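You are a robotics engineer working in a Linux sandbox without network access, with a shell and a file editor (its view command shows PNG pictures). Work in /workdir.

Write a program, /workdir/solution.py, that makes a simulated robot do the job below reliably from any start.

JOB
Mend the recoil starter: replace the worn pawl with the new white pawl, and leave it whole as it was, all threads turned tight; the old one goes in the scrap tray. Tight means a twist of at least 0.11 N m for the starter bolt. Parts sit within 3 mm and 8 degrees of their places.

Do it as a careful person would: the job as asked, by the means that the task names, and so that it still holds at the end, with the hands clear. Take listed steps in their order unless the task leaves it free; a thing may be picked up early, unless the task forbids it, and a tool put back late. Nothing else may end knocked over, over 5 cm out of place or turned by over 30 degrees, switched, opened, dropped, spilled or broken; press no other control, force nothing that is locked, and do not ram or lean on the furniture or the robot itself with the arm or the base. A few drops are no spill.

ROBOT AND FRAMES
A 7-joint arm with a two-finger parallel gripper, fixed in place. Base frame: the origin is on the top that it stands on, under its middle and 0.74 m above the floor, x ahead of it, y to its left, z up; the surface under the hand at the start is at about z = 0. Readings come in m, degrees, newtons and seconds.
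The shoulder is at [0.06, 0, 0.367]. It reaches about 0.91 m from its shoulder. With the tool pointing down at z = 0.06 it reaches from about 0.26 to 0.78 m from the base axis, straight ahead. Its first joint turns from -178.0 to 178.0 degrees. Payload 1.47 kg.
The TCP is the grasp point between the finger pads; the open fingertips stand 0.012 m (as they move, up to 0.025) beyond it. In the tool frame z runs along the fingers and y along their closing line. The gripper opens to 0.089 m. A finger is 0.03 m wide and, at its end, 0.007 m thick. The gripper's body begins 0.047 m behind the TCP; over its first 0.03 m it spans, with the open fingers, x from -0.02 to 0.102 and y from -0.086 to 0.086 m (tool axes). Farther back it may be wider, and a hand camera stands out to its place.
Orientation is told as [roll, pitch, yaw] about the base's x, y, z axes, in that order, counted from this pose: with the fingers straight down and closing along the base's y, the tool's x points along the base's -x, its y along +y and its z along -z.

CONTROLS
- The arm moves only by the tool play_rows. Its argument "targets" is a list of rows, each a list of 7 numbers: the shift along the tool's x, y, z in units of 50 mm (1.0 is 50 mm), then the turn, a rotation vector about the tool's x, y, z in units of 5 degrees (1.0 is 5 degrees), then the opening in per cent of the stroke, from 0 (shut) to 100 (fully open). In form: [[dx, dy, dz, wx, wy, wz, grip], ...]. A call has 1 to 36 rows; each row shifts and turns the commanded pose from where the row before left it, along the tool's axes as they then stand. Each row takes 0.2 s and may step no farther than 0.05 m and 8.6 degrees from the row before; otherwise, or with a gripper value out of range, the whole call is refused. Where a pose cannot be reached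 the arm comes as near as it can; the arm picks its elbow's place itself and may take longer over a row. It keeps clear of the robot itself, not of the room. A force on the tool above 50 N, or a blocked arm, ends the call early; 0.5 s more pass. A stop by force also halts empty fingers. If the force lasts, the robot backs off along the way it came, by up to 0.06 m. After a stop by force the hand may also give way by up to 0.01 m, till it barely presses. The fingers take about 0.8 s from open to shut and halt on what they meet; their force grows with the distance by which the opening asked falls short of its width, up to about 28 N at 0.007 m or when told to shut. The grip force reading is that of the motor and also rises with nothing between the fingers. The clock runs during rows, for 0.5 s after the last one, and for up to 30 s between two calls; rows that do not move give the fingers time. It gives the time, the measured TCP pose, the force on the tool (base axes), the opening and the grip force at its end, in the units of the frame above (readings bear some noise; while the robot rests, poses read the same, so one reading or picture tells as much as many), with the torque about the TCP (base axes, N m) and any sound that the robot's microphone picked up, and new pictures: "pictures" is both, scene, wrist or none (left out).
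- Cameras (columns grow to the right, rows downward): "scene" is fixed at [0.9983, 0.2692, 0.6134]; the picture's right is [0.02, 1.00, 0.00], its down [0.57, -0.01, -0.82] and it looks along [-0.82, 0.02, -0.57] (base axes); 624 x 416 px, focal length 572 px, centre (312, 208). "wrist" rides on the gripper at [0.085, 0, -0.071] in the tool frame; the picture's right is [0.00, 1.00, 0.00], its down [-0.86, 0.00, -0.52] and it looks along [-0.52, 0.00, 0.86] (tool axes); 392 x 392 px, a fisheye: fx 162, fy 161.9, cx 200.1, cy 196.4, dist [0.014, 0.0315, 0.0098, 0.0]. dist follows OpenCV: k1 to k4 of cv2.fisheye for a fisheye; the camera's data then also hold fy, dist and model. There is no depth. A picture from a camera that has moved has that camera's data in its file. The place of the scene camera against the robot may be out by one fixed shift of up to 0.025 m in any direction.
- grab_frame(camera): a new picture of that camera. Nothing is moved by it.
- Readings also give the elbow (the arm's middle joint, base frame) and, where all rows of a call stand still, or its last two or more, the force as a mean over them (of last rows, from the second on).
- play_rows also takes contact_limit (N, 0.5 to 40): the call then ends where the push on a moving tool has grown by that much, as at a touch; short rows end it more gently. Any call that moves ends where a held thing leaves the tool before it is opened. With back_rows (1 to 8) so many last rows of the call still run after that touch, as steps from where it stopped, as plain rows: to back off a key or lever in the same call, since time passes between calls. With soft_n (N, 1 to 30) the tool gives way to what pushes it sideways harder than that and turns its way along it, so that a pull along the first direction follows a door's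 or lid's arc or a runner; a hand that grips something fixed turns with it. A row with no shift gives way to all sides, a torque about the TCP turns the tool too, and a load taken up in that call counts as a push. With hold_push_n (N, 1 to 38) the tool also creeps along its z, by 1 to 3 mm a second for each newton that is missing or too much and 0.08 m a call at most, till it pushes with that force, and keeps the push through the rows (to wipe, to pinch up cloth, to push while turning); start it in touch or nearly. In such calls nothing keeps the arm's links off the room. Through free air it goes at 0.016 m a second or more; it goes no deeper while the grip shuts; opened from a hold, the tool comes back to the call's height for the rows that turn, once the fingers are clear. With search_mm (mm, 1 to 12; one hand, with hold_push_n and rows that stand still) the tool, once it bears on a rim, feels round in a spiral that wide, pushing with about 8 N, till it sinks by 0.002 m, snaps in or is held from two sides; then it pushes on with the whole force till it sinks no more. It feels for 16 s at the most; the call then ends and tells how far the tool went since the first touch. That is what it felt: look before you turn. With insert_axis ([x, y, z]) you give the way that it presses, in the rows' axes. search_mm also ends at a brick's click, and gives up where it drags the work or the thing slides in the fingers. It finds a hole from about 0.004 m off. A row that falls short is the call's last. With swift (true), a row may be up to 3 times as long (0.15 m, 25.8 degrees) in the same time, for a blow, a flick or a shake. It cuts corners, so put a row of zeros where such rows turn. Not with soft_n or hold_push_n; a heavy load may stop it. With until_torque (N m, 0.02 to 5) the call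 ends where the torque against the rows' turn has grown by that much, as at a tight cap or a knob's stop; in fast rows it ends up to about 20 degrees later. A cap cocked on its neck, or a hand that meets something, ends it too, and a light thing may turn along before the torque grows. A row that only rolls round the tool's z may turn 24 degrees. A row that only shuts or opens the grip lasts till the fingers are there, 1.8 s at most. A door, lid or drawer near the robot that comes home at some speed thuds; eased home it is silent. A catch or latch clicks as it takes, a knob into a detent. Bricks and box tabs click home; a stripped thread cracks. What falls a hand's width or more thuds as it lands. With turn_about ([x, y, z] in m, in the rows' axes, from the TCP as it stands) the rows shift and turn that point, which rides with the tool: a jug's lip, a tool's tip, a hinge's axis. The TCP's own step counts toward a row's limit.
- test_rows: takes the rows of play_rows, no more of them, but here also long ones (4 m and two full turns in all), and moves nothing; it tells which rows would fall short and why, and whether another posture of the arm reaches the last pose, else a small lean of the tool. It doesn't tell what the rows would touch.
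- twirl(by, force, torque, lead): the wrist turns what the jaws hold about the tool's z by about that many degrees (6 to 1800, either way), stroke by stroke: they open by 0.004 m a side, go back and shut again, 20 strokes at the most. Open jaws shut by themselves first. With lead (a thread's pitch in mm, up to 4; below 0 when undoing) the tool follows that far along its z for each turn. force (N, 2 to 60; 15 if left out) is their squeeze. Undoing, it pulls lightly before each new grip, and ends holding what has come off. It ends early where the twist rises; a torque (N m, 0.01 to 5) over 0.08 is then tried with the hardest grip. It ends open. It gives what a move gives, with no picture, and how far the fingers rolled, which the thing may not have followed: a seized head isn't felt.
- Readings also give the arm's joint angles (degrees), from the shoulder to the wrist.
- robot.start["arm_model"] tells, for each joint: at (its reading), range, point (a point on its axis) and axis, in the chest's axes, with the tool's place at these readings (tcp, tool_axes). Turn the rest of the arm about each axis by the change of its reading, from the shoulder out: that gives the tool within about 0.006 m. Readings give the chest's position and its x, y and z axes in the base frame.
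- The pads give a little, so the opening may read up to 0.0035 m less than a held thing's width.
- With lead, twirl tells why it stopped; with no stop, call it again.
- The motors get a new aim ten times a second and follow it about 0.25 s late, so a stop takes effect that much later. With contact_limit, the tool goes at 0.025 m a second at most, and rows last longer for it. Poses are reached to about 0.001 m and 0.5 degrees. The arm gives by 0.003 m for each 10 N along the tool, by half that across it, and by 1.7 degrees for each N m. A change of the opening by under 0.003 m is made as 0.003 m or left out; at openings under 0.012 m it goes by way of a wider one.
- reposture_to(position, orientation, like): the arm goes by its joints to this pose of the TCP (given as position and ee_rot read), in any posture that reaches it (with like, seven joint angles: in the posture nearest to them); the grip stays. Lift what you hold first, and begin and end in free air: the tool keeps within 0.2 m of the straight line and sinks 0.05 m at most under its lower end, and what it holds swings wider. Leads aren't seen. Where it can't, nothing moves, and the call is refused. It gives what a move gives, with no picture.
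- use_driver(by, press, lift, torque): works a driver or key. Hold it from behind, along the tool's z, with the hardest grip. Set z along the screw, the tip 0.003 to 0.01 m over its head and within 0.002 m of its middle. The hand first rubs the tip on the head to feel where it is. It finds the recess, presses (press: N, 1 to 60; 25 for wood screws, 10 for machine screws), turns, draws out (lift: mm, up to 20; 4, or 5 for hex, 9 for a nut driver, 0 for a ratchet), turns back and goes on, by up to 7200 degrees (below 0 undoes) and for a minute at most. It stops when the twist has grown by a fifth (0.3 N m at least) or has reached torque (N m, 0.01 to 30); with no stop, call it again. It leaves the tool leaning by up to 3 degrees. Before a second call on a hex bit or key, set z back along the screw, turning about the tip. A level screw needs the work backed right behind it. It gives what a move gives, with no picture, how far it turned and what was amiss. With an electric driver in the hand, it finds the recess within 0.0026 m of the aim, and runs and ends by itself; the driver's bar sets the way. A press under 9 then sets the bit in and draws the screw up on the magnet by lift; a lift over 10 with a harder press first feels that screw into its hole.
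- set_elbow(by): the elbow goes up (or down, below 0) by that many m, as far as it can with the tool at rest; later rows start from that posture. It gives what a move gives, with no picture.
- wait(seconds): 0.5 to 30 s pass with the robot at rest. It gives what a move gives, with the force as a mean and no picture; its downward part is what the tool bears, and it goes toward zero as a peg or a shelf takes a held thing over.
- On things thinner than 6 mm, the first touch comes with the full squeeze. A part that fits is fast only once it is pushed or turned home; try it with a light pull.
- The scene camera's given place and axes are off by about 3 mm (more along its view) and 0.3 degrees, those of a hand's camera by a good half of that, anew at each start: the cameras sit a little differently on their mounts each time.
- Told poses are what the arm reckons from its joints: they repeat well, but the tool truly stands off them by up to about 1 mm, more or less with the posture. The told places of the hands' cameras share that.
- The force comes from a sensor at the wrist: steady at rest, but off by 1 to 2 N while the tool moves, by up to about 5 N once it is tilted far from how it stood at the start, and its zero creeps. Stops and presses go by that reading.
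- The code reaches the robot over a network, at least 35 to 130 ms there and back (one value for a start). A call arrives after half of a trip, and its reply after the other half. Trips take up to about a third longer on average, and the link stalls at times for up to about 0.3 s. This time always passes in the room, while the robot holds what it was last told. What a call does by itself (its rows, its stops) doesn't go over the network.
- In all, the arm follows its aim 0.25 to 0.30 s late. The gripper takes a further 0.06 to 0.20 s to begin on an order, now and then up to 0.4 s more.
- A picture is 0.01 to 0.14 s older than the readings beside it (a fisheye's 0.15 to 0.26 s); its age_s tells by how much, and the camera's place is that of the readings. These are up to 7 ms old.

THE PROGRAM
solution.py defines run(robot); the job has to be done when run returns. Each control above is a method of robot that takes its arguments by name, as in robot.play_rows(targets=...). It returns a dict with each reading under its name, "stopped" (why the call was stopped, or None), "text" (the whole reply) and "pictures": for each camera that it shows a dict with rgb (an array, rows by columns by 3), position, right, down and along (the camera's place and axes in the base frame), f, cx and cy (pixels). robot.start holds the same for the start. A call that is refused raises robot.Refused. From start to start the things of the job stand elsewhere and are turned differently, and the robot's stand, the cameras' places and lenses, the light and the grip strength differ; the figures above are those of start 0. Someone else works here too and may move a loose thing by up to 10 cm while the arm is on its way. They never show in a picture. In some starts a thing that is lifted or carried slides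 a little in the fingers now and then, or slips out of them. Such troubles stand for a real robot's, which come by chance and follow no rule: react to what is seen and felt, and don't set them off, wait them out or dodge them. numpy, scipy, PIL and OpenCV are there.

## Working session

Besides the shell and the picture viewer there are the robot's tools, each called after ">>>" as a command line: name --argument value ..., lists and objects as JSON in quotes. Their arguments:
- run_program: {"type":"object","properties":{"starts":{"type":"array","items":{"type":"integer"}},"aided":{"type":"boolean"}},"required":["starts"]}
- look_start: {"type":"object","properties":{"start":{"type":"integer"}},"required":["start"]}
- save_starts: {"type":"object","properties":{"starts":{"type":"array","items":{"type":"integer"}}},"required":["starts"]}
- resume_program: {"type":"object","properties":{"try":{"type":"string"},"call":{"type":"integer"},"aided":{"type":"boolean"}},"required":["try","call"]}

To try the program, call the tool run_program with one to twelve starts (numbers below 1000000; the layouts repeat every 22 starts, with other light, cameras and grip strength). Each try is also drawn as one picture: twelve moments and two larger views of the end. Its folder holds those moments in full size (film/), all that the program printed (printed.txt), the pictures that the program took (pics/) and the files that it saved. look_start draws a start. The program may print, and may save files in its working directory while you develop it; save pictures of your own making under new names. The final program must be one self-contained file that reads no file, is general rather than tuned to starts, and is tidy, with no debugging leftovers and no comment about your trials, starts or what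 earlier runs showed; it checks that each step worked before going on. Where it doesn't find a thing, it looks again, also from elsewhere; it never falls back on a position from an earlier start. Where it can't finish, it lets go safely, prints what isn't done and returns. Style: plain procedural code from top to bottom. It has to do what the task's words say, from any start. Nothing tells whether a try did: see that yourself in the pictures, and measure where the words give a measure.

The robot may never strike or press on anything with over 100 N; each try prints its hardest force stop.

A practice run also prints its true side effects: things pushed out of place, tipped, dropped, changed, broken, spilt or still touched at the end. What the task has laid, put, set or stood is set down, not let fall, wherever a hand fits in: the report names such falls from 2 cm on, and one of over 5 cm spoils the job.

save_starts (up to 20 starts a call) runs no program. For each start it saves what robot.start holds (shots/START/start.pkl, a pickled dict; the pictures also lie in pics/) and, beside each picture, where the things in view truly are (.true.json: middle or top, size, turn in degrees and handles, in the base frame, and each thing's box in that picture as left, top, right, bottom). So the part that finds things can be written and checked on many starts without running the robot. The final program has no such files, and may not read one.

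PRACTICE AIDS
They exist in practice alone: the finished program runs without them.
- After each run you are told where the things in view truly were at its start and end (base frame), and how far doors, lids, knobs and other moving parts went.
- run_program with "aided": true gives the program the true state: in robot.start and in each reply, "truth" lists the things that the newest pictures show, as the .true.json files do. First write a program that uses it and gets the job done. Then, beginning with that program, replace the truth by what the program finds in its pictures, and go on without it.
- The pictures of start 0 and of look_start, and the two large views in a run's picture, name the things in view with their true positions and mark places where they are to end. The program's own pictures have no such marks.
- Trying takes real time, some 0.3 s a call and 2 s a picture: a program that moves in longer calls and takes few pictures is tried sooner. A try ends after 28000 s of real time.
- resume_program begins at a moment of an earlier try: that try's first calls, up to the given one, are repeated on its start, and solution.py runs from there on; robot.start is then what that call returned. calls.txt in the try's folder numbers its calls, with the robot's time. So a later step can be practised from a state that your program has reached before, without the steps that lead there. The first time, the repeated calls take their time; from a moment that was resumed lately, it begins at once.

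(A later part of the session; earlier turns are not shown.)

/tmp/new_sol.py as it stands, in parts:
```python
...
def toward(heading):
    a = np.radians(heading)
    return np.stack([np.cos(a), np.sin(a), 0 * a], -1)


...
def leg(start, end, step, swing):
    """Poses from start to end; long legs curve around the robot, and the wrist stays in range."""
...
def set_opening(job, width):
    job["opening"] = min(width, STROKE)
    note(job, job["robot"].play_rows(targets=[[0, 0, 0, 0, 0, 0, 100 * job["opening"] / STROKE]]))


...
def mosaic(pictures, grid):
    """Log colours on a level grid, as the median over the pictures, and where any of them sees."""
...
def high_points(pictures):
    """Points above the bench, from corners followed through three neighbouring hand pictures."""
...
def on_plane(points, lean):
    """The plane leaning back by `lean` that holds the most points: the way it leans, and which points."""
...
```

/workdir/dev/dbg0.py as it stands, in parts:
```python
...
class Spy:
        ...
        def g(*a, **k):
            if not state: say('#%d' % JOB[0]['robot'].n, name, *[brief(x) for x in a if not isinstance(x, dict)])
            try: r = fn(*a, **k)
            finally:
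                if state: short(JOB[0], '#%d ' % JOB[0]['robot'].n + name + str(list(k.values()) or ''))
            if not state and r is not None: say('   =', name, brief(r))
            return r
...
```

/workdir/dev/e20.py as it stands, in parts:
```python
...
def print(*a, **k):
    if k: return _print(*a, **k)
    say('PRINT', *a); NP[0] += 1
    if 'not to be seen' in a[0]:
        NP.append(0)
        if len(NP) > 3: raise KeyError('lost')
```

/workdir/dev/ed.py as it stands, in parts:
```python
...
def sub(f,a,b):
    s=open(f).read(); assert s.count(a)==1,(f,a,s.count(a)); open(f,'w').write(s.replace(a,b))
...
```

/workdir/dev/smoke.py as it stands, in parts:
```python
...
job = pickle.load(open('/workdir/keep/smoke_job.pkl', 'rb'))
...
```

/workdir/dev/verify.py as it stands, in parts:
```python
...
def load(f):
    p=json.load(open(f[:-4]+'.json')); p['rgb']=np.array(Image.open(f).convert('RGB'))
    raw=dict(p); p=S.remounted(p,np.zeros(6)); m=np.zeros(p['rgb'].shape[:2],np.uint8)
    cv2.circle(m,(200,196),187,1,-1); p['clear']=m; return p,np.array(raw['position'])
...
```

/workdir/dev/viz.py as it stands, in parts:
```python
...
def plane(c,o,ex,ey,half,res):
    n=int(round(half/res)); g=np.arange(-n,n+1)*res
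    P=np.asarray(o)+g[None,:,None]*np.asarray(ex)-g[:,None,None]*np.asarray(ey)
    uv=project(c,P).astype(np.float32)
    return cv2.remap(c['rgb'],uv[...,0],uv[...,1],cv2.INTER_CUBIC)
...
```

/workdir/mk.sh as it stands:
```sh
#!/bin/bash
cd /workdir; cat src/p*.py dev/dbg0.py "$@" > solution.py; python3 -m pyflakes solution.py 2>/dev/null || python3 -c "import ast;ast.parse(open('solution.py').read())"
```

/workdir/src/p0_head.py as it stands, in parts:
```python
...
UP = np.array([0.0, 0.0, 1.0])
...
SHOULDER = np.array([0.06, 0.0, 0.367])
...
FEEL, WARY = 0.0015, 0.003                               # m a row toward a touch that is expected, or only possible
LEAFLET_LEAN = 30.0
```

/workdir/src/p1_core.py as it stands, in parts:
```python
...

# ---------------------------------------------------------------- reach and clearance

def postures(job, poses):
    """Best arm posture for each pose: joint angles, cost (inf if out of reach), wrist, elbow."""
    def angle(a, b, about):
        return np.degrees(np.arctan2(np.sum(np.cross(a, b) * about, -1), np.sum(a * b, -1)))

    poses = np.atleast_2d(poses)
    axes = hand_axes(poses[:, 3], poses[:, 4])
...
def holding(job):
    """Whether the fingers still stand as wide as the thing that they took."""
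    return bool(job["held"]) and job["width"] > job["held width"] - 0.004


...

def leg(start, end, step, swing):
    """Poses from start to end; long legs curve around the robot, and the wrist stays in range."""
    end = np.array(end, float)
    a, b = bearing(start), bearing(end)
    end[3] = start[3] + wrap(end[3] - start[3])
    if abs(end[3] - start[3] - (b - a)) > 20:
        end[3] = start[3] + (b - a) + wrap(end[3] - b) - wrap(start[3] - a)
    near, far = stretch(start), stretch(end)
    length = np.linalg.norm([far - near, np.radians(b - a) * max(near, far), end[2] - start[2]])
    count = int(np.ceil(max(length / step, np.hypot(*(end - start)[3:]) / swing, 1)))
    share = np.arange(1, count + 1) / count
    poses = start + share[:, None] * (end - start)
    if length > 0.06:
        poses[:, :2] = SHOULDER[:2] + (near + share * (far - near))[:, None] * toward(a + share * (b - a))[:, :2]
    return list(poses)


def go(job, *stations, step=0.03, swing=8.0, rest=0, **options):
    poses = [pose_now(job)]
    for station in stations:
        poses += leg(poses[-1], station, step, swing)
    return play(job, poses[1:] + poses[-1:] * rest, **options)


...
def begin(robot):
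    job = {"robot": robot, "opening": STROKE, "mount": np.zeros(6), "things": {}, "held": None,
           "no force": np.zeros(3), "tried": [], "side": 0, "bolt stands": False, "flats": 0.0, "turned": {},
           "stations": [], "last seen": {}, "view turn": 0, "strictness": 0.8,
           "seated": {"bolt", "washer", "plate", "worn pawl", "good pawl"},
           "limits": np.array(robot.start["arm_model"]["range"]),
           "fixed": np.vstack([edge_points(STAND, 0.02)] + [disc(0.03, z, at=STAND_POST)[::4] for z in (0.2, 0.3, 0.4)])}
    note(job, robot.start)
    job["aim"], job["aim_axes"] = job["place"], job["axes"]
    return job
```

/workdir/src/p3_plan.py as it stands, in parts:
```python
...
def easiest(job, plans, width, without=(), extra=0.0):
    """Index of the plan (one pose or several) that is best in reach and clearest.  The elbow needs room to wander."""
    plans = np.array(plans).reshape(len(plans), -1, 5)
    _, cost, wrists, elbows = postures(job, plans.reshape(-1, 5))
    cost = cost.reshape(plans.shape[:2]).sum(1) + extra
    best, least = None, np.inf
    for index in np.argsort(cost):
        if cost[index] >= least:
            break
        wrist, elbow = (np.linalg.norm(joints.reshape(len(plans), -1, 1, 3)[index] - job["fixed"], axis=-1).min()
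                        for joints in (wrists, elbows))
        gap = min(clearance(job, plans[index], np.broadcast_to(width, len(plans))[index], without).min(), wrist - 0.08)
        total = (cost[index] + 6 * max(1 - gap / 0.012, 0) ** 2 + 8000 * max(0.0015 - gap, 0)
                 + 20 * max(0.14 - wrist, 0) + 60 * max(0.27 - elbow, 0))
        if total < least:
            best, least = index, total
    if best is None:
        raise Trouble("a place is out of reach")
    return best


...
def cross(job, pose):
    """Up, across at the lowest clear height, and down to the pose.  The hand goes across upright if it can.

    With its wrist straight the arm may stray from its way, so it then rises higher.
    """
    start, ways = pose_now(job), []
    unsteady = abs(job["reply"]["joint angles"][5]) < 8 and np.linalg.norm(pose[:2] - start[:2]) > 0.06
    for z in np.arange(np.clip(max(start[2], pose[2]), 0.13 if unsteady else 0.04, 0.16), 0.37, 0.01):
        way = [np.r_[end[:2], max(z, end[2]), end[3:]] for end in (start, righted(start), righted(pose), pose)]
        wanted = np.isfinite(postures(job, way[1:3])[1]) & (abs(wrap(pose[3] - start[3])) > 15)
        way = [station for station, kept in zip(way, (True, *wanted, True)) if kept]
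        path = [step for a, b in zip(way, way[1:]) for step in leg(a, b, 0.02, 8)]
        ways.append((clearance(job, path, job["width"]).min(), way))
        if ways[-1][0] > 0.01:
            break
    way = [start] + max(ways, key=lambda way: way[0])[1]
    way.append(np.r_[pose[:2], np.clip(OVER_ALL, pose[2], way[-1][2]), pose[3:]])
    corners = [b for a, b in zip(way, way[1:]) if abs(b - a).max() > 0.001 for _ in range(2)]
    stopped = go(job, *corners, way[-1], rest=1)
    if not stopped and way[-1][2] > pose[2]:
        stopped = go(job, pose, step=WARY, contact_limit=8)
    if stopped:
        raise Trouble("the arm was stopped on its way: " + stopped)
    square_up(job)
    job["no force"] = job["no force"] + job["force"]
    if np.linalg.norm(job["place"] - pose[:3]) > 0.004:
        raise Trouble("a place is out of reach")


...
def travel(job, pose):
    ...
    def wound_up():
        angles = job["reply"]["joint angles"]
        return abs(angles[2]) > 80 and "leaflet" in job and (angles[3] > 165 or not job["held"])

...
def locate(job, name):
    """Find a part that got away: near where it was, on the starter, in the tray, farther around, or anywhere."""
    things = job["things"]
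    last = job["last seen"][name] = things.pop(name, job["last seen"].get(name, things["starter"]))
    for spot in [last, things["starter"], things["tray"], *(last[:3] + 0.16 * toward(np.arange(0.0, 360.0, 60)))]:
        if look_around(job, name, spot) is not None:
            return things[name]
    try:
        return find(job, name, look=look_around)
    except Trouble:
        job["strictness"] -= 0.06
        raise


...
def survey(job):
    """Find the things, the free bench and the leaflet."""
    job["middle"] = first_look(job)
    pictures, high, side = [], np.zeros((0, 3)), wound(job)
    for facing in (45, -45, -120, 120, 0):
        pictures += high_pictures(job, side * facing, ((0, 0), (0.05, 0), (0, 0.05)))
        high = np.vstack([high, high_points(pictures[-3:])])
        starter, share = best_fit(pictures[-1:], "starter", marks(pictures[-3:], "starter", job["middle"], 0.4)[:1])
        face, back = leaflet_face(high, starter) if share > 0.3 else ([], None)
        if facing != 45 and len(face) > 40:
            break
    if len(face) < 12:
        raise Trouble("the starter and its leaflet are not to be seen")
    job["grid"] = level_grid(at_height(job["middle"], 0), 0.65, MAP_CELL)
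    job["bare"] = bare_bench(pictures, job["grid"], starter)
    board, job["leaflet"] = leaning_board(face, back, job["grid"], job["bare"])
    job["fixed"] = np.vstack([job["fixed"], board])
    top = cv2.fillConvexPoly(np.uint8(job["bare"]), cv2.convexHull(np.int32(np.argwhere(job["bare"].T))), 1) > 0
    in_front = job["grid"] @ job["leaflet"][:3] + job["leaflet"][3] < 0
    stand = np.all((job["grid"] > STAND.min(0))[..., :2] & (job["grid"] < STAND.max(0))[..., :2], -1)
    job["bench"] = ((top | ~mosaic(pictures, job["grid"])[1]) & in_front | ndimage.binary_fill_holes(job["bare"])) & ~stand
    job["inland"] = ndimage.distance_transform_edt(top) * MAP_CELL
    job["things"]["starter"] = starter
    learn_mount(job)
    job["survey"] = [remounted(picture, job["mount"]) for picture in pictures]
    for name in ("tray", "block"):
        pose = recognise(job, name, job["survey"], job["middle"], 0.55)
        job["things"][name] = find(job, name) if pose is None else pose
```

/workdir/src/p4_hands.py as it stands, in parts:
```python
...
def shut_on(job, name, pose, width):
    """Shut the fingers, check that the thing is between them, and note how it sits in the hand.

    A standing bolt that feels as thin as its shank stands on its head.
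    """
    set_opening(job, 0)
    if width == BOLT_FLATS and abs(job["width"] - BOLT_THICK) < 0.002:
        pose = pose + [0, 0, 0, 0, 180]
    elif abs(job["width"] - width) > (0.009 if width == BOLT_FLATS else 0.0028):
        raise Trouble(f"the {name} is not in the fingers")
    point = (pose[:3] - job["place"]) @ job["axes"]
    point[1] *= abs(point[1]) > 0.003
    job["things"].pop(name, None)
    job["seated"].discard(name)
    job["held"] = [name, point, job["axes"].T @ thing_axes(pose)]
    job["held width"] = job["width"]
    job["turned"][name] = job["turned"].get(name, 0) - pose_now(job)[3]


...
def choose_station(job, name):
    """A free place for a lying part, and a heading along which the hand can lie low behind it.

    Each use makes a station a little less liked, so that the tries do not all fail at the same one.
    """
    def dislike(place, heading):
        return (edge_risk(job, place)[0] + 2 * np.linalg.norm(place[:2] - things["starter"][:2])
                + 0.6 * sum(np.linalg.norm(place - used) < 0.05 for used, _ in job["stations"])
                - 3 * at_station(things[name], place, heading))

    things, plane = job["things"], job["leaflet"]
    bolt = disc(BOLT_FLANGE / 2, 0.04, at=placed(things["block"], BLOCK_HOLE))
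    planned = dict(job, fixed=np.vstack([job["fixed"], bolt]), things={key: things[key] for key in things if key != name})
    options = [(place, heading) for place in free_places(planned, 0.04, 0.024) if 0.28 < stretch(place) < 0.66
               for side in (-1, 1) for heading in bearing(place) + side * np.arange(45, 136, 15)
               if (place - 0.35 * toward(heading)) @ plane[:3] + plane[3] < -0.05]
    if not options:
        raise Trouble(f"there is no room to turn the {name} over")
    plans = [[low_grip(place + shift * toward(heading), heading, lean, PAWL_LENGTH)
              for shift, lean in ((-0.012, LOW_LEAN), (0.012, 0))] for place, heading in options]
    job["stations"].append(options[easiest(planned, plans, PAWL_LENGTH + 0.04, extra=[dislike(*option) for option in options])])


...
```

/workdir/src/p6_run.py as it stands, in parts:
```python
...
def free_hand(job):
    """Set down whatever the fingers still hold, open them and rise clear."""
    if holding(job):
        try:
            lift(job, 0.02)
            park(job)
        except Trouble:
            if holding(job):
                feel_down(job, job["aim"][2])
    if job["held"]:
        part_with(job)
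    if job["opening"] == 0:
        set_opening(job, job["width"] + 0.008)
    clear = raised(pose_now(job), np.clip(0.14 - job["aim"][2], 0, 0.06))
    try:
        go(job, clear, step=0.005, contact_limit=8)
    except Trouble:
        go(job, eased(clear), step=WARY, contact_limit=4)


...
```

```bash
cd /workdir && grep -n -i "stop" runs/069_start2241/log.txt | grep -i -v "contact\|touch" | cut -c1-260 | tail -12; cat lg; ls runs/069_start2241; cat dev/dbg0.py
```

```text
1059:    #746 play[3] 1599.5 [0.2473, -0.1103, 0.0829] [-19.8   0. ] err [-0.2  0.1  0. ] F [-0.5, -0.3, 0.5] M 0.01 w 0.0331 q [-43, -4, 16, 178, 12, 6, -18] stopped in row 7: the force on the tool changed by as much as was aske
1117:    #792 play[3] 1705.3 [0.2742, 0.0119, 0.0267] [-134.5   15. ] err [ 0.9 -0.1  0.1] F [-0.3, -0.2, 0.6] M 0.02 w 0.0449 q [16, 18, -12, 165, -35, 11, 174] stopped in row 27: the force on the tool changed by as much as was ask
1126:    #798 play[3] 1723.9 [0.2166, -0.2808, 0.0302] [29.4 16.8] err [ 0.2  0.1 -0.1] F [-0.3, -0.2, 0.5] M 0.02 w 0.0324 q [-36, 26, -24, 147, 74, 28, -160] stopped in row 15: the force on the tool changed by as much as was ask
1137:    #808 play[3] 1747.9 [0.2181, -0.2801, 0.0234] [144.  -0.] err [-1.4  0.3  0. ] F [-0.8, -0.4, 0.7] M 0.02 w 0.0472 q [-49, 25, -3, 154, 38, 2, 126] stopped in row 36: the force on the tool changed by as much as was ask
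1150:    #817 play[3] 1765.1 [0.2481, -0.11, 0.0829] [-19.9   0. ] err [-0.2  0.1  0.1] F [-0.5, -0.1, 0.5] M 0.02 w 0.0328 q [-11, -4, -27, 178, -19, 6, 2] stopped in row 7: the force on the tool changed by as much as was aske
1207:    #858 play[3] 1848.6 [0.1554, -0.2187, 0.0342] [-66.5 -30. ] err [ 0.5 -0.7  0.1] F [-0.6, 0.0, 0.6] M -0.01 w 0.0331 q [-43, 26, -20, 147, 16, 40, -12] stopped in row 11: the force on the tool changed by as much as was ask
1226:    #872 play[3] 1876.7 [0.1555, -0.2164, 0.0234] [-37.1   0. ] err [ 0.9 -0.3 -0. ] F [-0.7, -0.3, 0.4] M 0.02 w 0.048 q [-64, 21, -4, 171, -5, -12, -25] stopped in row 36: the force on the tool changed by as much as was ask
1232:    #876 play 1882.1 [0.2271, -0.1473, 0.1299] [-46.1  -0. ] err [-0.1 -0.  -0.1] F [-0.4, -0.4, 0.6] M 0.01 w 0.0 q [-56, -23, 22, 178, 20, 26, -7] stopped in row 8: the held thing left the tool; the commanded pose is 
1339:    #988 play 2148.8 [0.663, -0.092, 0.2792] [-160.9   11.6] err [ 0.9  0.  -0.1] F [-0.6, 0.0, 0.0] M 0.02 w 0.0889 q [-13, 40, 10, 67, -12, 84, 159] stopped in row 28: the arm was blocked (hand on something outside); th
1340:PRINT Trying again: the arm was stopped on its way: stopped in row 28: the arm was blocked (hand on something outside); the commanded pose is now the measured one
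1504:    #1177 play 2574.9 [0.7139, -0.117, 0.2576] [-119.3   -2. ] err [ 0.4 -1.2 -1.2] F [-4.8, -0.7, 1.0] M 0.2 w 0.0889 q [-24, 42, 22, 71, -14, 66, 116] stopped in row 23: the force on the tool passed its limit at 88 N (the
1505:PRINT Trying again: the arm was stopped on its way: stopped in row 23: the force on the tool passed its limit at 88 N (the readings are from after the stop); the commanded pose is now the measured one
#!/bin/bash
# lg run from to : compact log
sed -n "/$2/,/${3:-ZZZZ}/p" runs/$1/log.txt | grep -v '^    T.*\(scrap\|leaflet\|timber\)' | sed 's/ q \[[^]]*\]//; s/: the force on the tool changed.*//; s/  */ /g' | cut -c1-${4:-150}
calls.txt
fall_1002.pkl
fall_1008.pkl
fall_1016.pkl
fall_1021.pkl
fall_1025.pkl
fall_1029.pkl
fall_1035.pkl
fall_1041.pkl
fall_1048.pkl
fall_1054.pkl
fall_1060.pkl
fall_1073.pkl
fall_1079.pkl
fall_1092.pkl
fall_1101.pkl
fall_1107.pkl
fall_1113.pkl
fall_1119.pkl
fall_1123.pkl
fall_1127.pkl
fall_1131.pkl
fall_1137.pkl
fall_1143.pkl
fall_1150.pkl
fall_1164.pkl
fall_1170.pkl
fall_1176.pkl
fall_1190.pkl
fall_1196.pkl
fall_1202.pkl
fall_1210.pkl
fall_1215.pkl
fall_1219.pkl
fall_1223.pkl
fall_1229.pkl
fall_1235.pkl
fall_1242.pkl
fall_1248.pkl
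fall_1262.pkl
fall_1268.pkl
fall_1274.pkl
fall_1286.pkl
fall_1292.pkl
fall_1300.pkl
fall_1306.pkl
fall_1312.pkl
fall_1316.pkl
fall_1320.pkl
fall_1334.pkl
fall_1340.pkl
fall_1346.pkl
fall_1352.pkl
fall_1356.pkl
fall_1362.pkl
fall_1366.pkl
fall_1372.pkl
fall_1378.pkl
fall_1385.pkl
fall_1391.pkl
fall_1402.pkl
fall_1416.pkl
fall_1422.pkl
fall_175.pkl
fall_222.pkl
fall_244.pkl
fall_281.pkl
fall_307.pkl
fall_361.pkl
fall_381.pkl
fall_440.pkl
fall_45.pkl
fall_49.pkl
fall_495.pkl
fall_534.pkl
fall_557.pkl
fall_618.pkl
fall_630.pkl
fall_644.pkl
fall_658.pkl
fall_670.pkl
fall_684.pkl
fall_704.pkl
fall_720.pkl
fall_778.pkl
fall_784.pkl
fall_846.pkl
fall_888.pkl
fall_894.pkl
fall_900.pkl
fall_906.pkl
fall_914.pkl
fall_920.pkl
fall_928.pkl
fall_933.pkl
fall_937.pkl
fall_943.pkl
fall_949.pkl
fall_961.pkl
fall_967.pkl
fall_981.pkl
fall_987.pkl
fall_996.pkl
film
film.png
job_0.pkl
job_151.pkl
job_203.pkl
job_284.pkl
job_30.pkl
job_341.pkl
job_415.pkl
job_475.pkl
job_594.pkl
job_753.pkl
job_826.pkl
job_90.pkl
log.txt
pics
printed.txt
solution.py


# ---- debug harness
import pickle, time, traceback
np.set_printoptions(suppress=True, linewidth=200, precision=4)
LOG = open('log.txt', 'w'); TRUTH = []; JOB = []; DROP = {}
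TRUE = {'pawl': 'white pawl', 'worn pawl': 'worn pawl', 'bolt': 'starter bolt', 'washer': 'brake washer', 'plate': 'guide plate'}
def say(*a): print(*a, file=LOG, flush=True)
def short(job, tag=''):
    r = job['reply']
    say('   ', tag, r['time'], r['position'], np.round(pose_now(job)[3:], 1), 'err', np.round((job['place'] - job['aim']) * 1000, 1), 'F', r['contact_force'], 'M', r['moment'][2], 'w', r['width'], 'q', np.round(r['joint angles']).astype(int).tolist(), (r['stopped'] or '')[:70])
def swept(m, a, b):
    P = []
    for t in np.linspace(0, 1, 11):
        p = np.array(m['tcp'], float); q = np.array(a) * (1 - t) + np.array(b) * t
        for j in range(6, -1, -1):
            p = m['point'][j] + Rotation.from_rotvec(np.array(m['axis'][j]) * (q[j] - m['at'][j]), degrees=True).apply(p - m['point'][j])
        P.append(p)
    P = (np.array(P) - P[-1]) * 1000
    return 'xy %.0f z %.0f..%.0f' % (np.hypot(*P[:, :2].T).max(), P[:, 2].min(), P[:, 2].max())
class Spy:
    def __init__(s, r):
        s.r = r; s.start = r.start; s.Refused = r.Refused; s.n = 0
        s.rng = np.random.default_rng(int(r.start['pictures']['wrist']['rgb'].sum()) + DROP.get('seed', 0) if 'wrist' in r.start.get('pictures', {}) else 1)
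    def __getattr__(s, k):
        def f(**kw):
            job = JOB[0]
            if k == 'play_rows' and job['held'] and DROP.get(job['held'][0], 0) > 0 and len(kw['targets']) > 3 and s.rng.random() < DROP['p']:
                DROP[job['held'][0]] -= 1; rows = kw['targets']; say('INJECT', job['held'][0])
                s.r.play_rows(**dict(kw, targets=rows[:s.rng.integers(1, len(rows))])); s.r.play_rows(targets=[[0, 0, -.08, 0, 0, 0, 0]])
                s.r.play_rows(targets=[[0] * 6 + [100 * (job['width'] + .02) / STROKE]]); s.r.wait(seconds=.5)
                s.n += 4; r = s.r.play_rows(targets=[[0] * 7])
                return dict(r, stopped='injected')
            r = getattr(s.r, k)(**kw); s.n += 1
            if k == 'reposture_to': say('REPOSTURE', np.round(job['reply']['joint angles']), np.round(r['joint angles']), r['stopped'], 'dev', swept(s.start['arm_model'], job['reply']['joint angles'], r['joint angles']))
            if k == 'grab_frame' and r.get('truth') and kw['camera'] == 'wrist':
                TRUTH[:] = r['truth']
                if job['held']: say('    H', job['held'][0], held_pose(job), [(t['centre'], t['yaw'], t['tilt']) for t in TRUTH if t['name'] == TRUE[job['held'][0]]])
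            return r
        return f
def tr(job, *names):
    for t in TRUTH:
        if any(n in t['name'] for n in names): say('    T', t['name'], t.get('centre'), t['yaw'], t.get('tilt'), t.get('foot_top_z'))
def brief(v):
    if isinstance(v, (str, int, bool, type(None))): return str(v)
    if isinstance(v, float): return '%.4f' % v
    if isinstance(v, np.ndarray): return str(v) if v.size < 12 else '..'
    if isinstance(v, tuple): return '(' + ', '.join(brief(x) for x in v) + ')'
    return getattr(v, '__name__', '.')
def trace(*names, state=False):
    def wrapit(name, fn):
        def g(*a, **k):
            if not state: say('#%d' % JOB[0]['robot'].n, name, *[brief(x) for x in a if not isinstance(x, dict)])
            try: r = fn(*a, **k)
            finally:
                if state: short(JOB[0], '#%d ' % JOB[0]['robot'].n + name + str(list(k.values()) or ''))
            if not state and r is not None: say('   =', name, brief(r))
            return r
        g.__name__ = name
        return g
    for n in names:
        if n in globals(): globals()[n] = wrapit(n, globals()[n])
_begin, _attempt, _spot, _print, _run = begin, attempt, spot_fallen, print, run
def begin(robot):
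    JOB[:] = [_begin(Spy(robot))]; return JOB[0]
def save(job, tag):
    pickle.dump({k: v for k, v in job.items() if k not in ('robot', 'reply')}, open('job_%d.pkl' % job['robot'].n, 'wb')); say('STEP', tag, 'call', job['robot'].n)
def attempt(job, part, step, *a):
    save(job, ' '.join([step.__name__, *a])); r = _attempt(job, part, step, *a); tr(job, 'recoil', TRUE.get(part, 'zzz')); return r
def spot_fallen(job, name, pictures, middle):
    pickle.dump((name, middle, pictures, list(TRUTH), dict({k: job[k] for k in ('things', 'bench', 'side', 'seated')}, grid=job['grid'][:2, :2].copy())), open('fall_%d.pkl' % job['robot'].n, 'wb'))
    tr(job, TRUE[name]); return _spot(job, name, pictures, middle)
def print(*a, **k):
    if k: return _print(*a, **k)
    say('PRINT', *a); _print(str(a[0]).replace('Trying again: the ', '')[:70])
def run(robot):
    try: _run(robot)
    except Exception as e: say(traceback.format_exc()); _print('CRASH', repr(e)[:100])
trace('play', 'set_opening', 'spin', state=True)
trace('find', 'recognise', 'first_look', 'choose_station', 'take', 'set_down', 'let_go', 'shut_on', 'fit_in', 'see_seated', 'hover', 'come_down', 'park', 'bear_down', 'touch_bolt', 'gather', 'locate', 'spot_fallen', 'free_hand', 'swing_home', 'nip_up')
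def resume(robot, path, call):
    job = begin(robot); now = dict(job)
    job.update(pickle.load(open('/workdir/' + path, 'rb')))
    job['robot'].n = call; job['reply'] = now['reply']
    return job
```

View /workdir/start0/pics/000_scene.png

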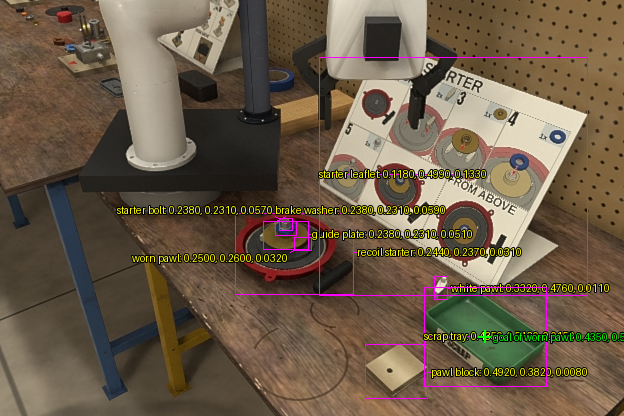

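```bash
cd /workdir && cat dev/ed.py; ls keep/j | tr '\n' ' '; cat src/p*.py > /tmp/sol.py; cat > /tmp/w.py <<'E'
import sys,glob,pickle,re
sys.path.insert(0,'/tmp')
from sol import *
np.set_printoptions(suppress=True,precision=3,linewidth=200)
seen={}
for d in sorted(glob.glob('/workdir/runs/0[4-6]*_start*')):
    s=int(d.split('start')[1]); fs=sorted(glob.glob(d+'/job_*.pkl'),key=lambda f:int(re.findall(r'(\d+)\.pkl',f)[0]))
    if len(fs)>2: seen[s%22]=(s,fs[1])
for k in sorted(seen):
    s,f=seen[k]; job=pickle.load(open(f,'rb'))
    if 'leaflet' not in job: continue
    L=job['leaflet']; g=job['grid']; b=g@L[:3]+L[3]; a=g@np.cross(UP,L[:3])
    pics=job['survey']; high=np.vstack([high_points(pics[i:i+3]) for i in range(0,len(pics),3)])
    hb=high@L[:3]+L[3]; w=high[hb>high[:,2]*np.tan(np.radians(30))+0.04]
    back,on=on_plane(w,0)
    print(k,s,'robot',round(SHOULDER@L[:3]+L[3],3),'bare max',np.percentile(b[job['bare']],99.9).round(3),'wall n',on.sum(),'behind',np.percentile(w[on]@L[:3]+L[3],[5,50,95]) if on.sum() else None,'angle',round(np.degrees(np.arccos(abs(back@L[:3]))),0))
E
python3 /tmp/w.py
```

```text
H,C,V,P,A,J,R=['/workdir/src/'+x for x in ('p0_head.py','p1_core.py','p2_vision.py','p3_plan.py','p4_hands.py','p5_job.py','p6_run.py')]
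import re
def sub(f,a,b):
    s=open(f).read(); assert s.count(a)==1,(f,a,s.count(a)); open(f,'w').write(s.replace(a,b))
def fn(f,name,text):
    """replace a whole top-level function (text may hold several, or be empty)"""
    s=open(f).read(); m=re.search(r'^def %s\(.*?(?=^\n\n\S|\Z)'%name,s,re.S|re.M); assert m,name
    text=text.strip('\n')
    open(f,'w').write(s[:m.start()]+text+'\n'+s[m.end():] if text else s[:m.start()-2]+s[m.end():])
016_bolt.pkl 018_4_fit.pkl 018_4_ins.pkl 018_4_scrap.pkl 022_10_ready.pkl s1.pkl s10.pkl s13.pkl s15.pkl s18.pkl s19.pkl s2.pkl s3.pkl s5.pkl s6.pkl s7.pkl s9.pkl 0 44 robot -0.252 bare max 0.294 wall n 19 behind [0.281 0.285 0.289] angle 8.0
1 1035 robot 0.073 bare max 0.163 wall n 0 behind None angle 85.0
2 2114 robot -0.223 bare max 0.194 wall n 36 behind [0.166 0.184 0.196] angle 14.0
3 1059 robot 0.105 bare max 0.104 wall n 0 behind None angle 66.0
4 48 robot -0.361 bare max 0.231 wall n 82 behind [0.223 0.23  0.236] angle 3.0
5 2205 robot -0.355 bare max 0.233 wall n 0 behind None angle 53.0
6 50 robot -0.341 bare max 0.332 wall n 62 behind [0.339 0.346 0.352] angle 2.0
7 2119 robot -0.388 bare max 0.308 wall n 139 behind [0.267 0.278 0.296] angle 7.0
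8 2208 robot -0.364 bare max 0.395 wall n 111 behind [0.344 0.364 0.386] angle 10.0
9 53 robot -0.214 bare max 0.328 wall n 0 behind None angle 6.0
10 54 robot -0.312 bare max 0.212 wall n 0 behind None angle 31.0
11 2233 robot -0.321 bare max 0.242 wall n 5 behind [0.248 0.249 0.252] angle 9.0
12 1002 robot -0.286 bare max 0.341 wall n 79 behind [0.31  0.317 0.322] angle 2.0
13 2213 robot 0.045 bare max 0.073 wall n 0 behind None angle 3.0
14 1048 robot -0.342 bare max 0.229 wall n 22 behind [0.221 0.227 0.233] angle 0.0
15 2237 robot -0.298 bare max 0.226 wall n 66 behind [0.211 0.221 0.228] angle 4.0
16 1072 robot -0.313 bare max 0.333 wall n 2 behind [0.302 0.303 0.304] angle 10.0
17 2107 robot -0.333 bare max 0.244 wall n 0 behind None angle 86.0
18 2108 robot -0.336 bare max 0.218 wall n 45 behind [0.224 0.233 0.238] angle 5.0
19 2241 robot -0.226 bare max 0.312 wall n 11 behind [0.317 0.321 0.324] angle 3.0
20 108 robot -0.326 bare max 0.254 wall n 92 behind [0.223 0.233 0.24 ] angle 5.0
21 2243 robot -0.234 bare max 0.357 wall n 20 behind [0.347 0.359 0.373] angle 10.0
```

```bash
cd /workdir && for r in runs/06[6-9]_*; do grep -n "passed its limit" $r/log.txt | sed "s#^#$r #" | cut -c1-60; done; n=$(grep -n "passed its limit" runs/069_start2237/log.txt | head -1 | cut -d: -f1); sed -n "$((n-12)),$((n+8))p" runs/069_start2237/log.txt | sed 's/ q \[[^]]*\]//' | cut -c1-220
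```

```text
runs/067_start2107 887:    #642 play[3] 1300.4 [0.4281, 0.25
runs/067_start2114 576:    #416 set_opening 812.7 [0.3491, 0
runs/068_start2219 358:    #267 play[3] 556.8 [0.245, -0.109
runs/069_start2237 331:    #248 set_opening 498.9 [0.2651, 0
runs/069_start2241 1007:    #712 set_opening 1524.5 [0.1581,
runs/069_start2241 1504:    #1177 play 2574.9 [0.7139, -0.11
runs/069_start2241 1505:PRINT Trying again: the arm was stop
   = spot_fallen ([  0.2624   0.1097   0.0302 175.2913  12.436 ], 0.8854)
   = locate [  0.2624   0.1097   0.0302 175.2913  12.436 ]
#240 hover starter <lambda>
    #241 play 482.2 [0.3453, 0.1858, 0.129] [-112.1   -0. ] err [ 0.2  0.2 -0. ] F [-0.1, 0.0, -0.1] M 0.01 w 0.089 
   = hover [  0.3252   0.0888  -0.0002 363.3639   0.    ]
    #243 set_opening 484.0 [0.3453, 0.1857, 0.129] [-112.1   -0. ] err [ 0.2  0.1 -0. ] F [0.1, -0.1, 0.1] M 0.01 w 0.0451 
    #244 play 489.1 [0.2633, 0.1093, 0.1052] [ -4.7 -15. ] err [ 0.2 -0.3  0.2] F [0.0, -0.1, -0.2] M 0.01 w 0.0451 
    #245 play[8] 490.7 [0.2636, 0.1101, 0.0918] [ -4.7 -15. ] err [ 0.4  0.4 -0.2] F [-0.2, 0.0, -0.1] M 0.01 w 0.0451 
#245 take washer [  0.2624   0.1097   0.0302 175.2913  12.436 ] [  0.2631   0.1096   0.057  355.2913 -15.    ] 0.0330
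    #246 play[3] 496.7 [0.2642, 0.1093, 0.056] [ -4.7 -15. ] err [ 1.  -0.3  0.4] F [0.6, -0.5, 1.1] M -0.02 w 0.0451 stopped in row 27: the force on the tool changed by as much as was ask
    #247 play 497.6 [0.2637, 0.1095, 0.0579] [ -4.7 -15. ] err [ 0.4 -0.1  0.2] F [0.1, -0.1, -0.1] M 0.0 w 0.0451 
#247 shut_on washer [  0.2624   0.1097   0.0302 175.2913  12.436 ] 0.0330
    #248 set_opening 498.9 [0.2651, 0.1099, 0.0601] [ -4.7 -15. ] err [1.8 0.3 2.4] F [-0.2, -0.1, -0.2] M 0.0 w 0.0 stopped in row 1: the force on the tool passed its limit at 58 N (the 
PRINT Trying again: the washer is not in the fingers
#248 free_hand
    #249 set_opening 500.5 [0.2653, 0.11, 0.0602] [ -4.7 -15. ] err [2.  0.4 2.5] F [0.1, 0.1, 0.1] M 0.01 w 0.008 
    #250 play[8] 503.5 [0.2653, 0.11, 0.1195] [ -4.7 -15. ] err [-0.   0.4 -0.1] F [-0.2, -0.3, -0.3] M 0.0 w 0.008 
#250 gather washer
    #251 set_opening 505.4 [0.2652, 0.11, 0.1196] [ -4.7 -15. ] err [-0.1  0.4  0. ] F [0.0, -0.3, -0.2] M 0.0 w 0.089 
#251 locate washer
    #252 play 509.7 [0.2084, 0.21, 0.1285] [-82.   0.] err [ 0.1  0.7 -0.4] F [0.0, -0.2, 0.0] M 0.01 w 0.089 
```

```bash
cd /workdir && grep -h -B3 -A2 "held thing left" runs/0[2-5]*/log.txt | sed 's/ q \[[^]]*\]//; s/err \[[^]]*\]//' | grep "left the" | cut -c1-150 | head -60
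```

```text
    #250 spin[0.006, 12, 0.06] 500.6 [0.4875, 0.2024, 0.0992] [-94.8  -0. ]  F [-0.8, -0.8, 3.1] M 0.0 w 0.0 stopped in row 26: the held thing left th
    #43 play 84.5 [0.6113, 0.2442, 0.0696] [55.2 -0. ]  F [0.0, -0.2, -0.4] M 0.0 w 0.0 stopped in row 10: the held thing left the tool; the commanded
TROUBLE the arm was stopped on its way: stopped in row 10: the held thing left the tool; the commanded pose is now the measured one
    #132 play 271.0 [0.2321, 0.2803, 0.1173] [58.6 -0. ]  F [0.5, -0.5, 0.6] M 0.0 w 0.0 stopped in row 4: the held thing left the tool; the commanded
TROUBLE the arm was stopped on its way: stopped in row 4: the held thing left the tool; the commanded pose is now the measured one
    #155 play 275.6 [0.397, 0.1334, 0.1474] [21.6  0. ]  F [-0.1, -0.5, 0.0] M -0.01 w 0.0 stopped in row 4: the held thing left the tool; the command
TROUBLE the arm was stopped on its way: stopped in row 4: the held thing left the tool; the commanded pose is now the measured one
    #173 play[8] 301.1 [0.6329, 0.296, 0.0529] [27.4  0. ]  F [-0.7, -0.3, -0.2] M 0.0 w 0.0 stopped in row 11: the held thing left the tool; the comm
TROUBLE the arm was stopped on its way: stopped in row 11: the held thing left the tool; the commanded pose is now the measured one
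    #185 play 338.6 [0.3714, 0.0679, 0.0796] [-36.2 -25. ]  F [-1.2, 0.7, 0.6] M 0.0 w 0.0 stopped in row 6: the held thing left the tool; the command
    #39 play[8] 79.4 [0.4272, 0.3327, 0.0597] [-167.9    0. ]  F [0.0, 0.3, 0.2] M 0.01 w 0.0 stopped in row 4: the held thing left the tool; the comm
    #178 play 347.4 [0.4392, 0.1992, 0.1122] [27.7 -0. ]  F [-1.1, 0.6, 0.2] M 0.01 w 0.0 stopped in row 4: the held thing left the tool; the commande
    #249 play 468.6 [0.3071, -0.1901, 0.1114] [-34.9   0. ]  F [-0.2, -0.1, -0.5] M -0.01 w 0.0 stopped in row 11: the held thing left the tool; the c
    #208 play 424.2 [0.4032, 0.2897, 0.1006] [35.   0.1]  F [0.2, 0.1, 0.2] M 0.0 w 0.0 stopped in row 34: the held thing left the tool; the commanded
    #227 play 435.5 [0.1033, 0.2831, 0.1274] [106.3   0. ]  F [-0.3, 0.0, 0.4] M 0.02 w 0.0 stopped in row 5: the held thing left the tool; the comman
    #241 set_opening 463.3 [0.1073, 0.2631, 0.0586] [85.6  0. ]  F [-0.2, 0.3, 1.3] M 0.01 w 0.0 stopped in row 1: the held thing left the tool; the c
    #153 play[8] 307.2 [0.1742, 0.4271, 0.0495] [75.  -0.1]  F [-0.1, -0.6, 0.0] M 0.01 w 0.0 stopped in row 12: the held thing left the tool; the com
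    #262 play[5] 491.4 [0.5169, 0.3807, 0.0733] [41.4  0. ]  F [-0.4, -0.3, -0.6] M 0.0 w 0.0 stopped in row 3: the held thing left the tool; the comm
    #222 play 410.7 [0.2658, 0.3014, 0.1049] [58.7  0. ]  F [0.3, -0.4, -1.2] M 0.0 w 0.0 stopped in row 7: the held thing left the tool; the commande
    #39 play 75.8 [0.4854, 0.3278, 0.0462] [-58.2  -0. ]  F [-0.3, -0.4, 0.4] M -0.01 w 0.0 stopped in row 23: the held thing left the tool; the comma
    #253 play 563.9 [0.5488, 0.3631, 0.1136] [8.2 0. ]  F [0.4, 0.1, 0.9] M 0.0 w 0.0 stopped in row 2: the held thing left the tool; the commanded po
    #191 play[5] 419.1 [0.2137, -0.5861, 0.0452] [-75.4   0. ]  F [0.2, 0.0, -0.1] M 0.0 w 0.0 stopped in row 3: the held thing left the tool; the com
    #227 play[3] 479.0 [0.2401, 0.2329, 0.0871] [46.2  0. ]  F [-0.2, 0.3, 0.6] M 0.0 w 0.0 stopped in row 6: the held thing left the tool; the comman
    #172 play 378.3 [0.4314, 0.3204, 0.1007] [146.4  64.7]  F [0.1, -1.5, -1.5] M -0.2 w 0.0099 stopped in row 4: the held thing left the tool; the co
    #260 play 573.3 [0.4323, 0.3199, 0.0997] [145.6  28.5]  F [-0.1, -1.6, -1.0] M -0.14 w 0.0135 stopped in row 9: the held thing left the tool; the 
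    #289 play 632.7 [0.4138, 0.3239, 0.0457] [60.4  0. ]  F [-0.6, -1.8, -0.5] M -0.02 w 0.0 stopped in row 11: the held thing left the tool; the comm
    #373 play 805.7 [0.2895, 0.3423, 0.108] [57.1  0. ]  F [-0.6, -1.1, -0.2] M -0.01 w 0.0 stopped in row 6: the held thing left the tool; the comman
    #196 play 432.1 [0.2637, -0.4423, 0.102] [55.8 64.7]  F [0.8, -0.3, 0.0] M 0.08 w 0.0 stopped in row 4: the held thing left the tool; the commande
    #286 play 617.8 [0.2533, -0.4225, 0.1279] [-20.5   0. ]  F [0.1, 0.3, -0.6] M -0.03 w 0.0 stopped in row 9: the held thing left the tool; the comm
    #143 play[5] 307.3 [0.1243, -0.2165, 0.0972] [-91.6   0. ]  F [0.5, 0.1, -0.4] M -0.01 w 0.0 stopped in row 5: the held thing left the tool; the c
    #235 play 497.7 [0.2907, -0.3319, 0.1052] [-145.2   -0. ]  F [0.2, 0.7, -0.1] M 0.0 w 0.0 stopped in row 4: the held thing left the tool; the comm
    #197 play 339.2 [0.405, -0.0013, 0.1177] [-59.9  -0.1]  F [0.4, -0.4, 0.0] M 0.0 w 0.0 stopped in row 8: the held thing left the tool; the command
    #198 play 409.9 [0.4573, 0.1145, 0.1075] [18.8  0. ]  F [0.1, 0.1, 0.0] M -0.01 w 0.0 stopped in row 6: the held thing left the tool; the commande
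    #189 play 395.2 [0.3655, 0.2477, 0.1123] [43.8  0. ]  F [-0.5, 0.0, -0.4] M -0.01 w 0.0 stopped in row 9: the held thing left the tool; the comman
    #194 play 413.8 [0.398, 0.2759, 0.1118] [40.6 -0. ]  F [-0.6, -0.1, 0.0] M 0.0 w 0.0 stopped in row 5: the held thing left the tool; the commanded
    #138 play[5] 294.7 [0.4857, 0.2035, 0.0971] [22.4  0. ]  F [-0.1, -0.3, -0.7] M 0.0 w 0.0 stopped in row 5: the held thing left the tool; the comm
    #117 play 250.1 [0.3631, -0.0272, 0.1308] [-36.3   0.2]  F [0.1, -0.1, -0.5] M 0.01 w 0.0 stopped in row 19: the held thing left the tool; the com
    #259 play 560.4 [0.3402, 0.0319, 0.0948] [-8.5  0. ]  F [0.1, 0.1, -0.4] M 0.01 w 0.0 stopped in row 30: the held thing left the tool; the command
    #278 play 611.8 [0.3594, -0.0722, 0.0581] [56.   0.1]  F [0.1, 0.0, -0.5] M 0.02 w 0.0 stopped in row 13: the held thing left the tool; the comman
    #328 play 734.2 [0.198, -0.515, 0.1016] [-75.2  -0.2]  F [0.2, 0.3, -0.5] M 0.02 w 0.0 stopped in row 9: the held thing left the tool; the command
    #184 play 393.8 [0.4588, 0.2141, 0.1002] [119.2  25.1]  F [0.1, 0.2, 0.0] M 0.0 w 0.0 stopped in row 10: the held thing left the tool; the command
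```

```bash
cd /workdir && python3 - <<'E'
exec(open('/workdir/dev/ed.py').read())
sub(A,'''    A standing bolt that feels as thin as its shank stands on its head.
    """
    set_opening(job, 0)
''','''    The fingers stop short on the thin washer, so that they cannot snap shut over it.
    A standing bolt that feels as thin as its shank stands on its head.
    """
    set_opening(job, width - 0.005 if name == "washer" else 0)
''')
sub(C,'''job["width"] > job["held width"] - 0.004''','''job["width"] > max(job["held width"] - 0.004, job["opening"] + 0.002)''')
sub(R,'''    if job["opening"] == 0:''','''    if job["opening"] <= max(job["width"] - 0.001, 0):''')
sub(C,'''# ---------------------------------------------------------------- reach and clearance

''','''# ---------------------------------------------------------------- reach

def behind(job, places):
    """How far places lie behind the foot of the leaflet.  A wall may stand right behind its top."""
    return places[..., :3] @ job["leaflet"][:3] + job["leaflet"][3]


''')
sub(C,'''def leg(start, end, step, swing):
    """Poses from start to end; long legs curve around the robot, and the wrist stays in range."""''','''def leg(job, start, end, step, swing):
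    """Poses from start to end; long legs curve around the robot, but not out to the wall, and the wrist stays in range."""''')
sub(C,'''toward(a + share * (b - a))[:, :2]
''','''toward(a + share * (b - a))[:, :2]
        bulge = behind(job, poses) - max(behind(job, start), behind(job, end), BACK_LIMIT)
        poses[:, :3] -= np.maximum(bulge, 0)[:, None] * job["leaflet"][:3]
''')
sub(C,'leg(poses[-1], station','leg(job, poses[-1], station')
sub(P,'leg(a, b, 0.02, 8)','leg(job, a, b, 0.02, 8)')
sub(C,'''"view turn": 0, "strictness": 0.8,''','''"view turn": 0, "strictness": 0.8, "leaflet": np.zeros(4),''')
sub(P,'''"leaflet" in job''','''"bench" in job''')
sub(P,'''    cost = cost.reshape(plans.shape[:2]).sum(1) + extra
''','''    cost = (cost.reshape(plans.shape[:2]) + 100 * np.maximum(behind(job, plans), 0)).sum(1) + extra
''')
sub(P,'''    in_front = job["grid"] @ job["leaflet"][:3] + job["leaflet"][3] < 0
''','''    back = behind(job, job["grid"])
''')
sub(P,'''    job["bench"] = ((top | ~mosaic(pictures, job["grid"])[1]) & in_front | ndimage.binary_fill_holes(job["bare"])) & ~stand
''','''    likely = (top | ~mosaic(pictures, job["grid"])[1]) & (back < 0)
    job["bench"] = (likely | ndimage.binary_fill_holes(job["bare"])) & (back < BACK_LIMIT) & ~stand
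''')
sub(A,'''    things, plane = job["things"], job["leaflet"]
''','''    things = job["things"]
''')
sub(A,'''(place - 0.35 * toward(heading)) @ plane[:3] + plane[3] < -0.05]''','''behind(job, place - 0.35 * toward(heading)) < -0.05]''')
sub(H,'''LEAFLET_LEAN = 30.0
''','''LEAFLET_LEAN = 30.0
BACK_LIMIT = 0.05                                        # how far the hand goes behind the foot of the leaflet
''')
E
grep -n '"leaflet"' src/*.py; cat dev/smoke.py
```

```text
src/p1_core.py:64:    return places[..., :3] @ job["leaflet"][:3] + job["leaflet"][3]
src/p1_core.py:202:        poses[:, :3] -= np.maximum(bulge, 0)[:, None] * job["leaflet"][:3]
src/p1_core.py:276:           "stations": [], "last seen": {}, "view turn": 0, "strictness": 0.8, "leaflet": np.zeros(4),
src/p3_plan.py:386:    board, job["leaflet"] = leaning_board(face, back, job["grid"], job["bare"])
import pickle, ast, collections, builtins, os
src = open('/workdir/solution.py').read()
os.chdir('/tmp'); G = {}; exec(src.split('# ---- debug harness')[0], G); exec(src, {})
t = ast.parse(src.split('# ---- debug harness')[0])
funcs = {n.name for n in t.body if isinstance(n, ast.FunctionDef)}
for f in t.body:
    if isinstance(f, ast.FunctionDef):
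        st = {x.id for x in ast.walk(f) if isinstance(x, ast.Name) and isinstance(x.ctx, ast.Store)} | {x.arg for x in ast.walk(f) if isinstance(x, ast.arg)} | {x.name for x in ast.walk(f) if isinstance(x, (ast.FunctionDef, ast.ExceptHandler)) and x is not f}
        ld = {x.id for x in ast.walk(f) if isinstance(x, ast.Name) and isinstance(x.ctx, ast.Load)}
        called = {id(x.func) for x in ast.walk(f) if isinstance(x, ast.Call)}
        bad = ld - st - set(G) - set(dir(builtins))
        if bad: print('UNDEFINED', f.name, bad)
        if st - ld - {'_', None}: print('UNUSED LOCAL', f.name, st - ld - {'_', None})
        val = {x.id for x in ast.walk(f) if isinstance(x, ast.Name) and id(x) not in called and x.id in funcs} - {'look_for', 'look_around'}
        if val and f.name != 'run': print('FUNCTION AS VALUE', f.name, val)
used = {x.id for x in ast.walk(t) if isinstance(x, ast.Name) and isinstance(x.ctx, ast.Load)}
print('unused', [n for n in G if n not in used and not n.startswith('__') and n != 'run'])
name, middle, pictures, truth, _ = pickle.load(open('/workdir/keep/smoke_fall.pkl', 'rb'))
job = pickle.load(open('/workdir/keep/smoke_job.pkl', 'rb'))
print(G['recognise'](job, 'tray', job['survey'], job['middle'], .55), G['viewpoint'](job, middle), len(G['free_places'](job, .04, .024)))
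job['stations'] = []; import time; t0 = time.time(); G['choose_station'](job, 'pawl'); print(job['stations'], time.time() - t0)
G['fetch'] = lambda job, name, grip, width: job.update(held=[name, G['UP'] * .02]) or print(grip); G['set_down'] = lambda job, pose: print(pose); t0 = time.time(); G['bring_to_station'](job, 'pawl'); print(time.time() - t0); job['held'] = None; G['pick_up'](job, 'washer')
print('smoke ok')
```

```bash
cd /workdir && python3 - <<'E'
exec(open('/workdir/dev/ed.py').read())
sub(P,'''    back = behind(job, job["grid"])
''','''    depth = behind(job, job["grid"])
''')
sub(P,'(back < 0)','(depth < 0)')
sub(P,'(back < BACK_LIMIT)','(depth < BACK_LIMIT)')
E
./mk.sh dev/e20.py && ./ck && cat dev/drops.py
```

```text
unused []
[ 0.666   0.1332  0.     -4.8117  0.    ] [0.6136 0.0322 0.099  3.3286 0.    ] 155
[(array([ 0.682, -0.01 ,  0.   ]), np.float64(74.0789253414494))] 0.16155719757080078
[  0.673   -0.0073   0.0251 344.1257   0.    ]
[  0.682   -0.01     0.026  344.0789   0.    ]
0.02202153205871582
[ 0.4823  0.15    0.0247 19.8537  0.    ]
smoke ok
import sys,glob
for f in sorted(glob.glob('/workdir/runs/%s*/log.txt'%sys.argv[1])):
    cur=None; rows=[]
    for l in open(f):
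        if l.startswith('STEP drill'): call=l.split()[-1]
        if l.startswith('DROP'): cur=[f.split('/')[-2][9:],'#'+call,l[5:].strip(),[], 'LOST']; rows.append(cur)
        elif cur and l.startswith('PRINT') and 'dropped' not in l: cur[3].append(l.strip()[-14:])
        elif cur and l.startswith('END'): cur[4]=l[4:].strip(); cur=None
    for r in rows: print(*r)
```

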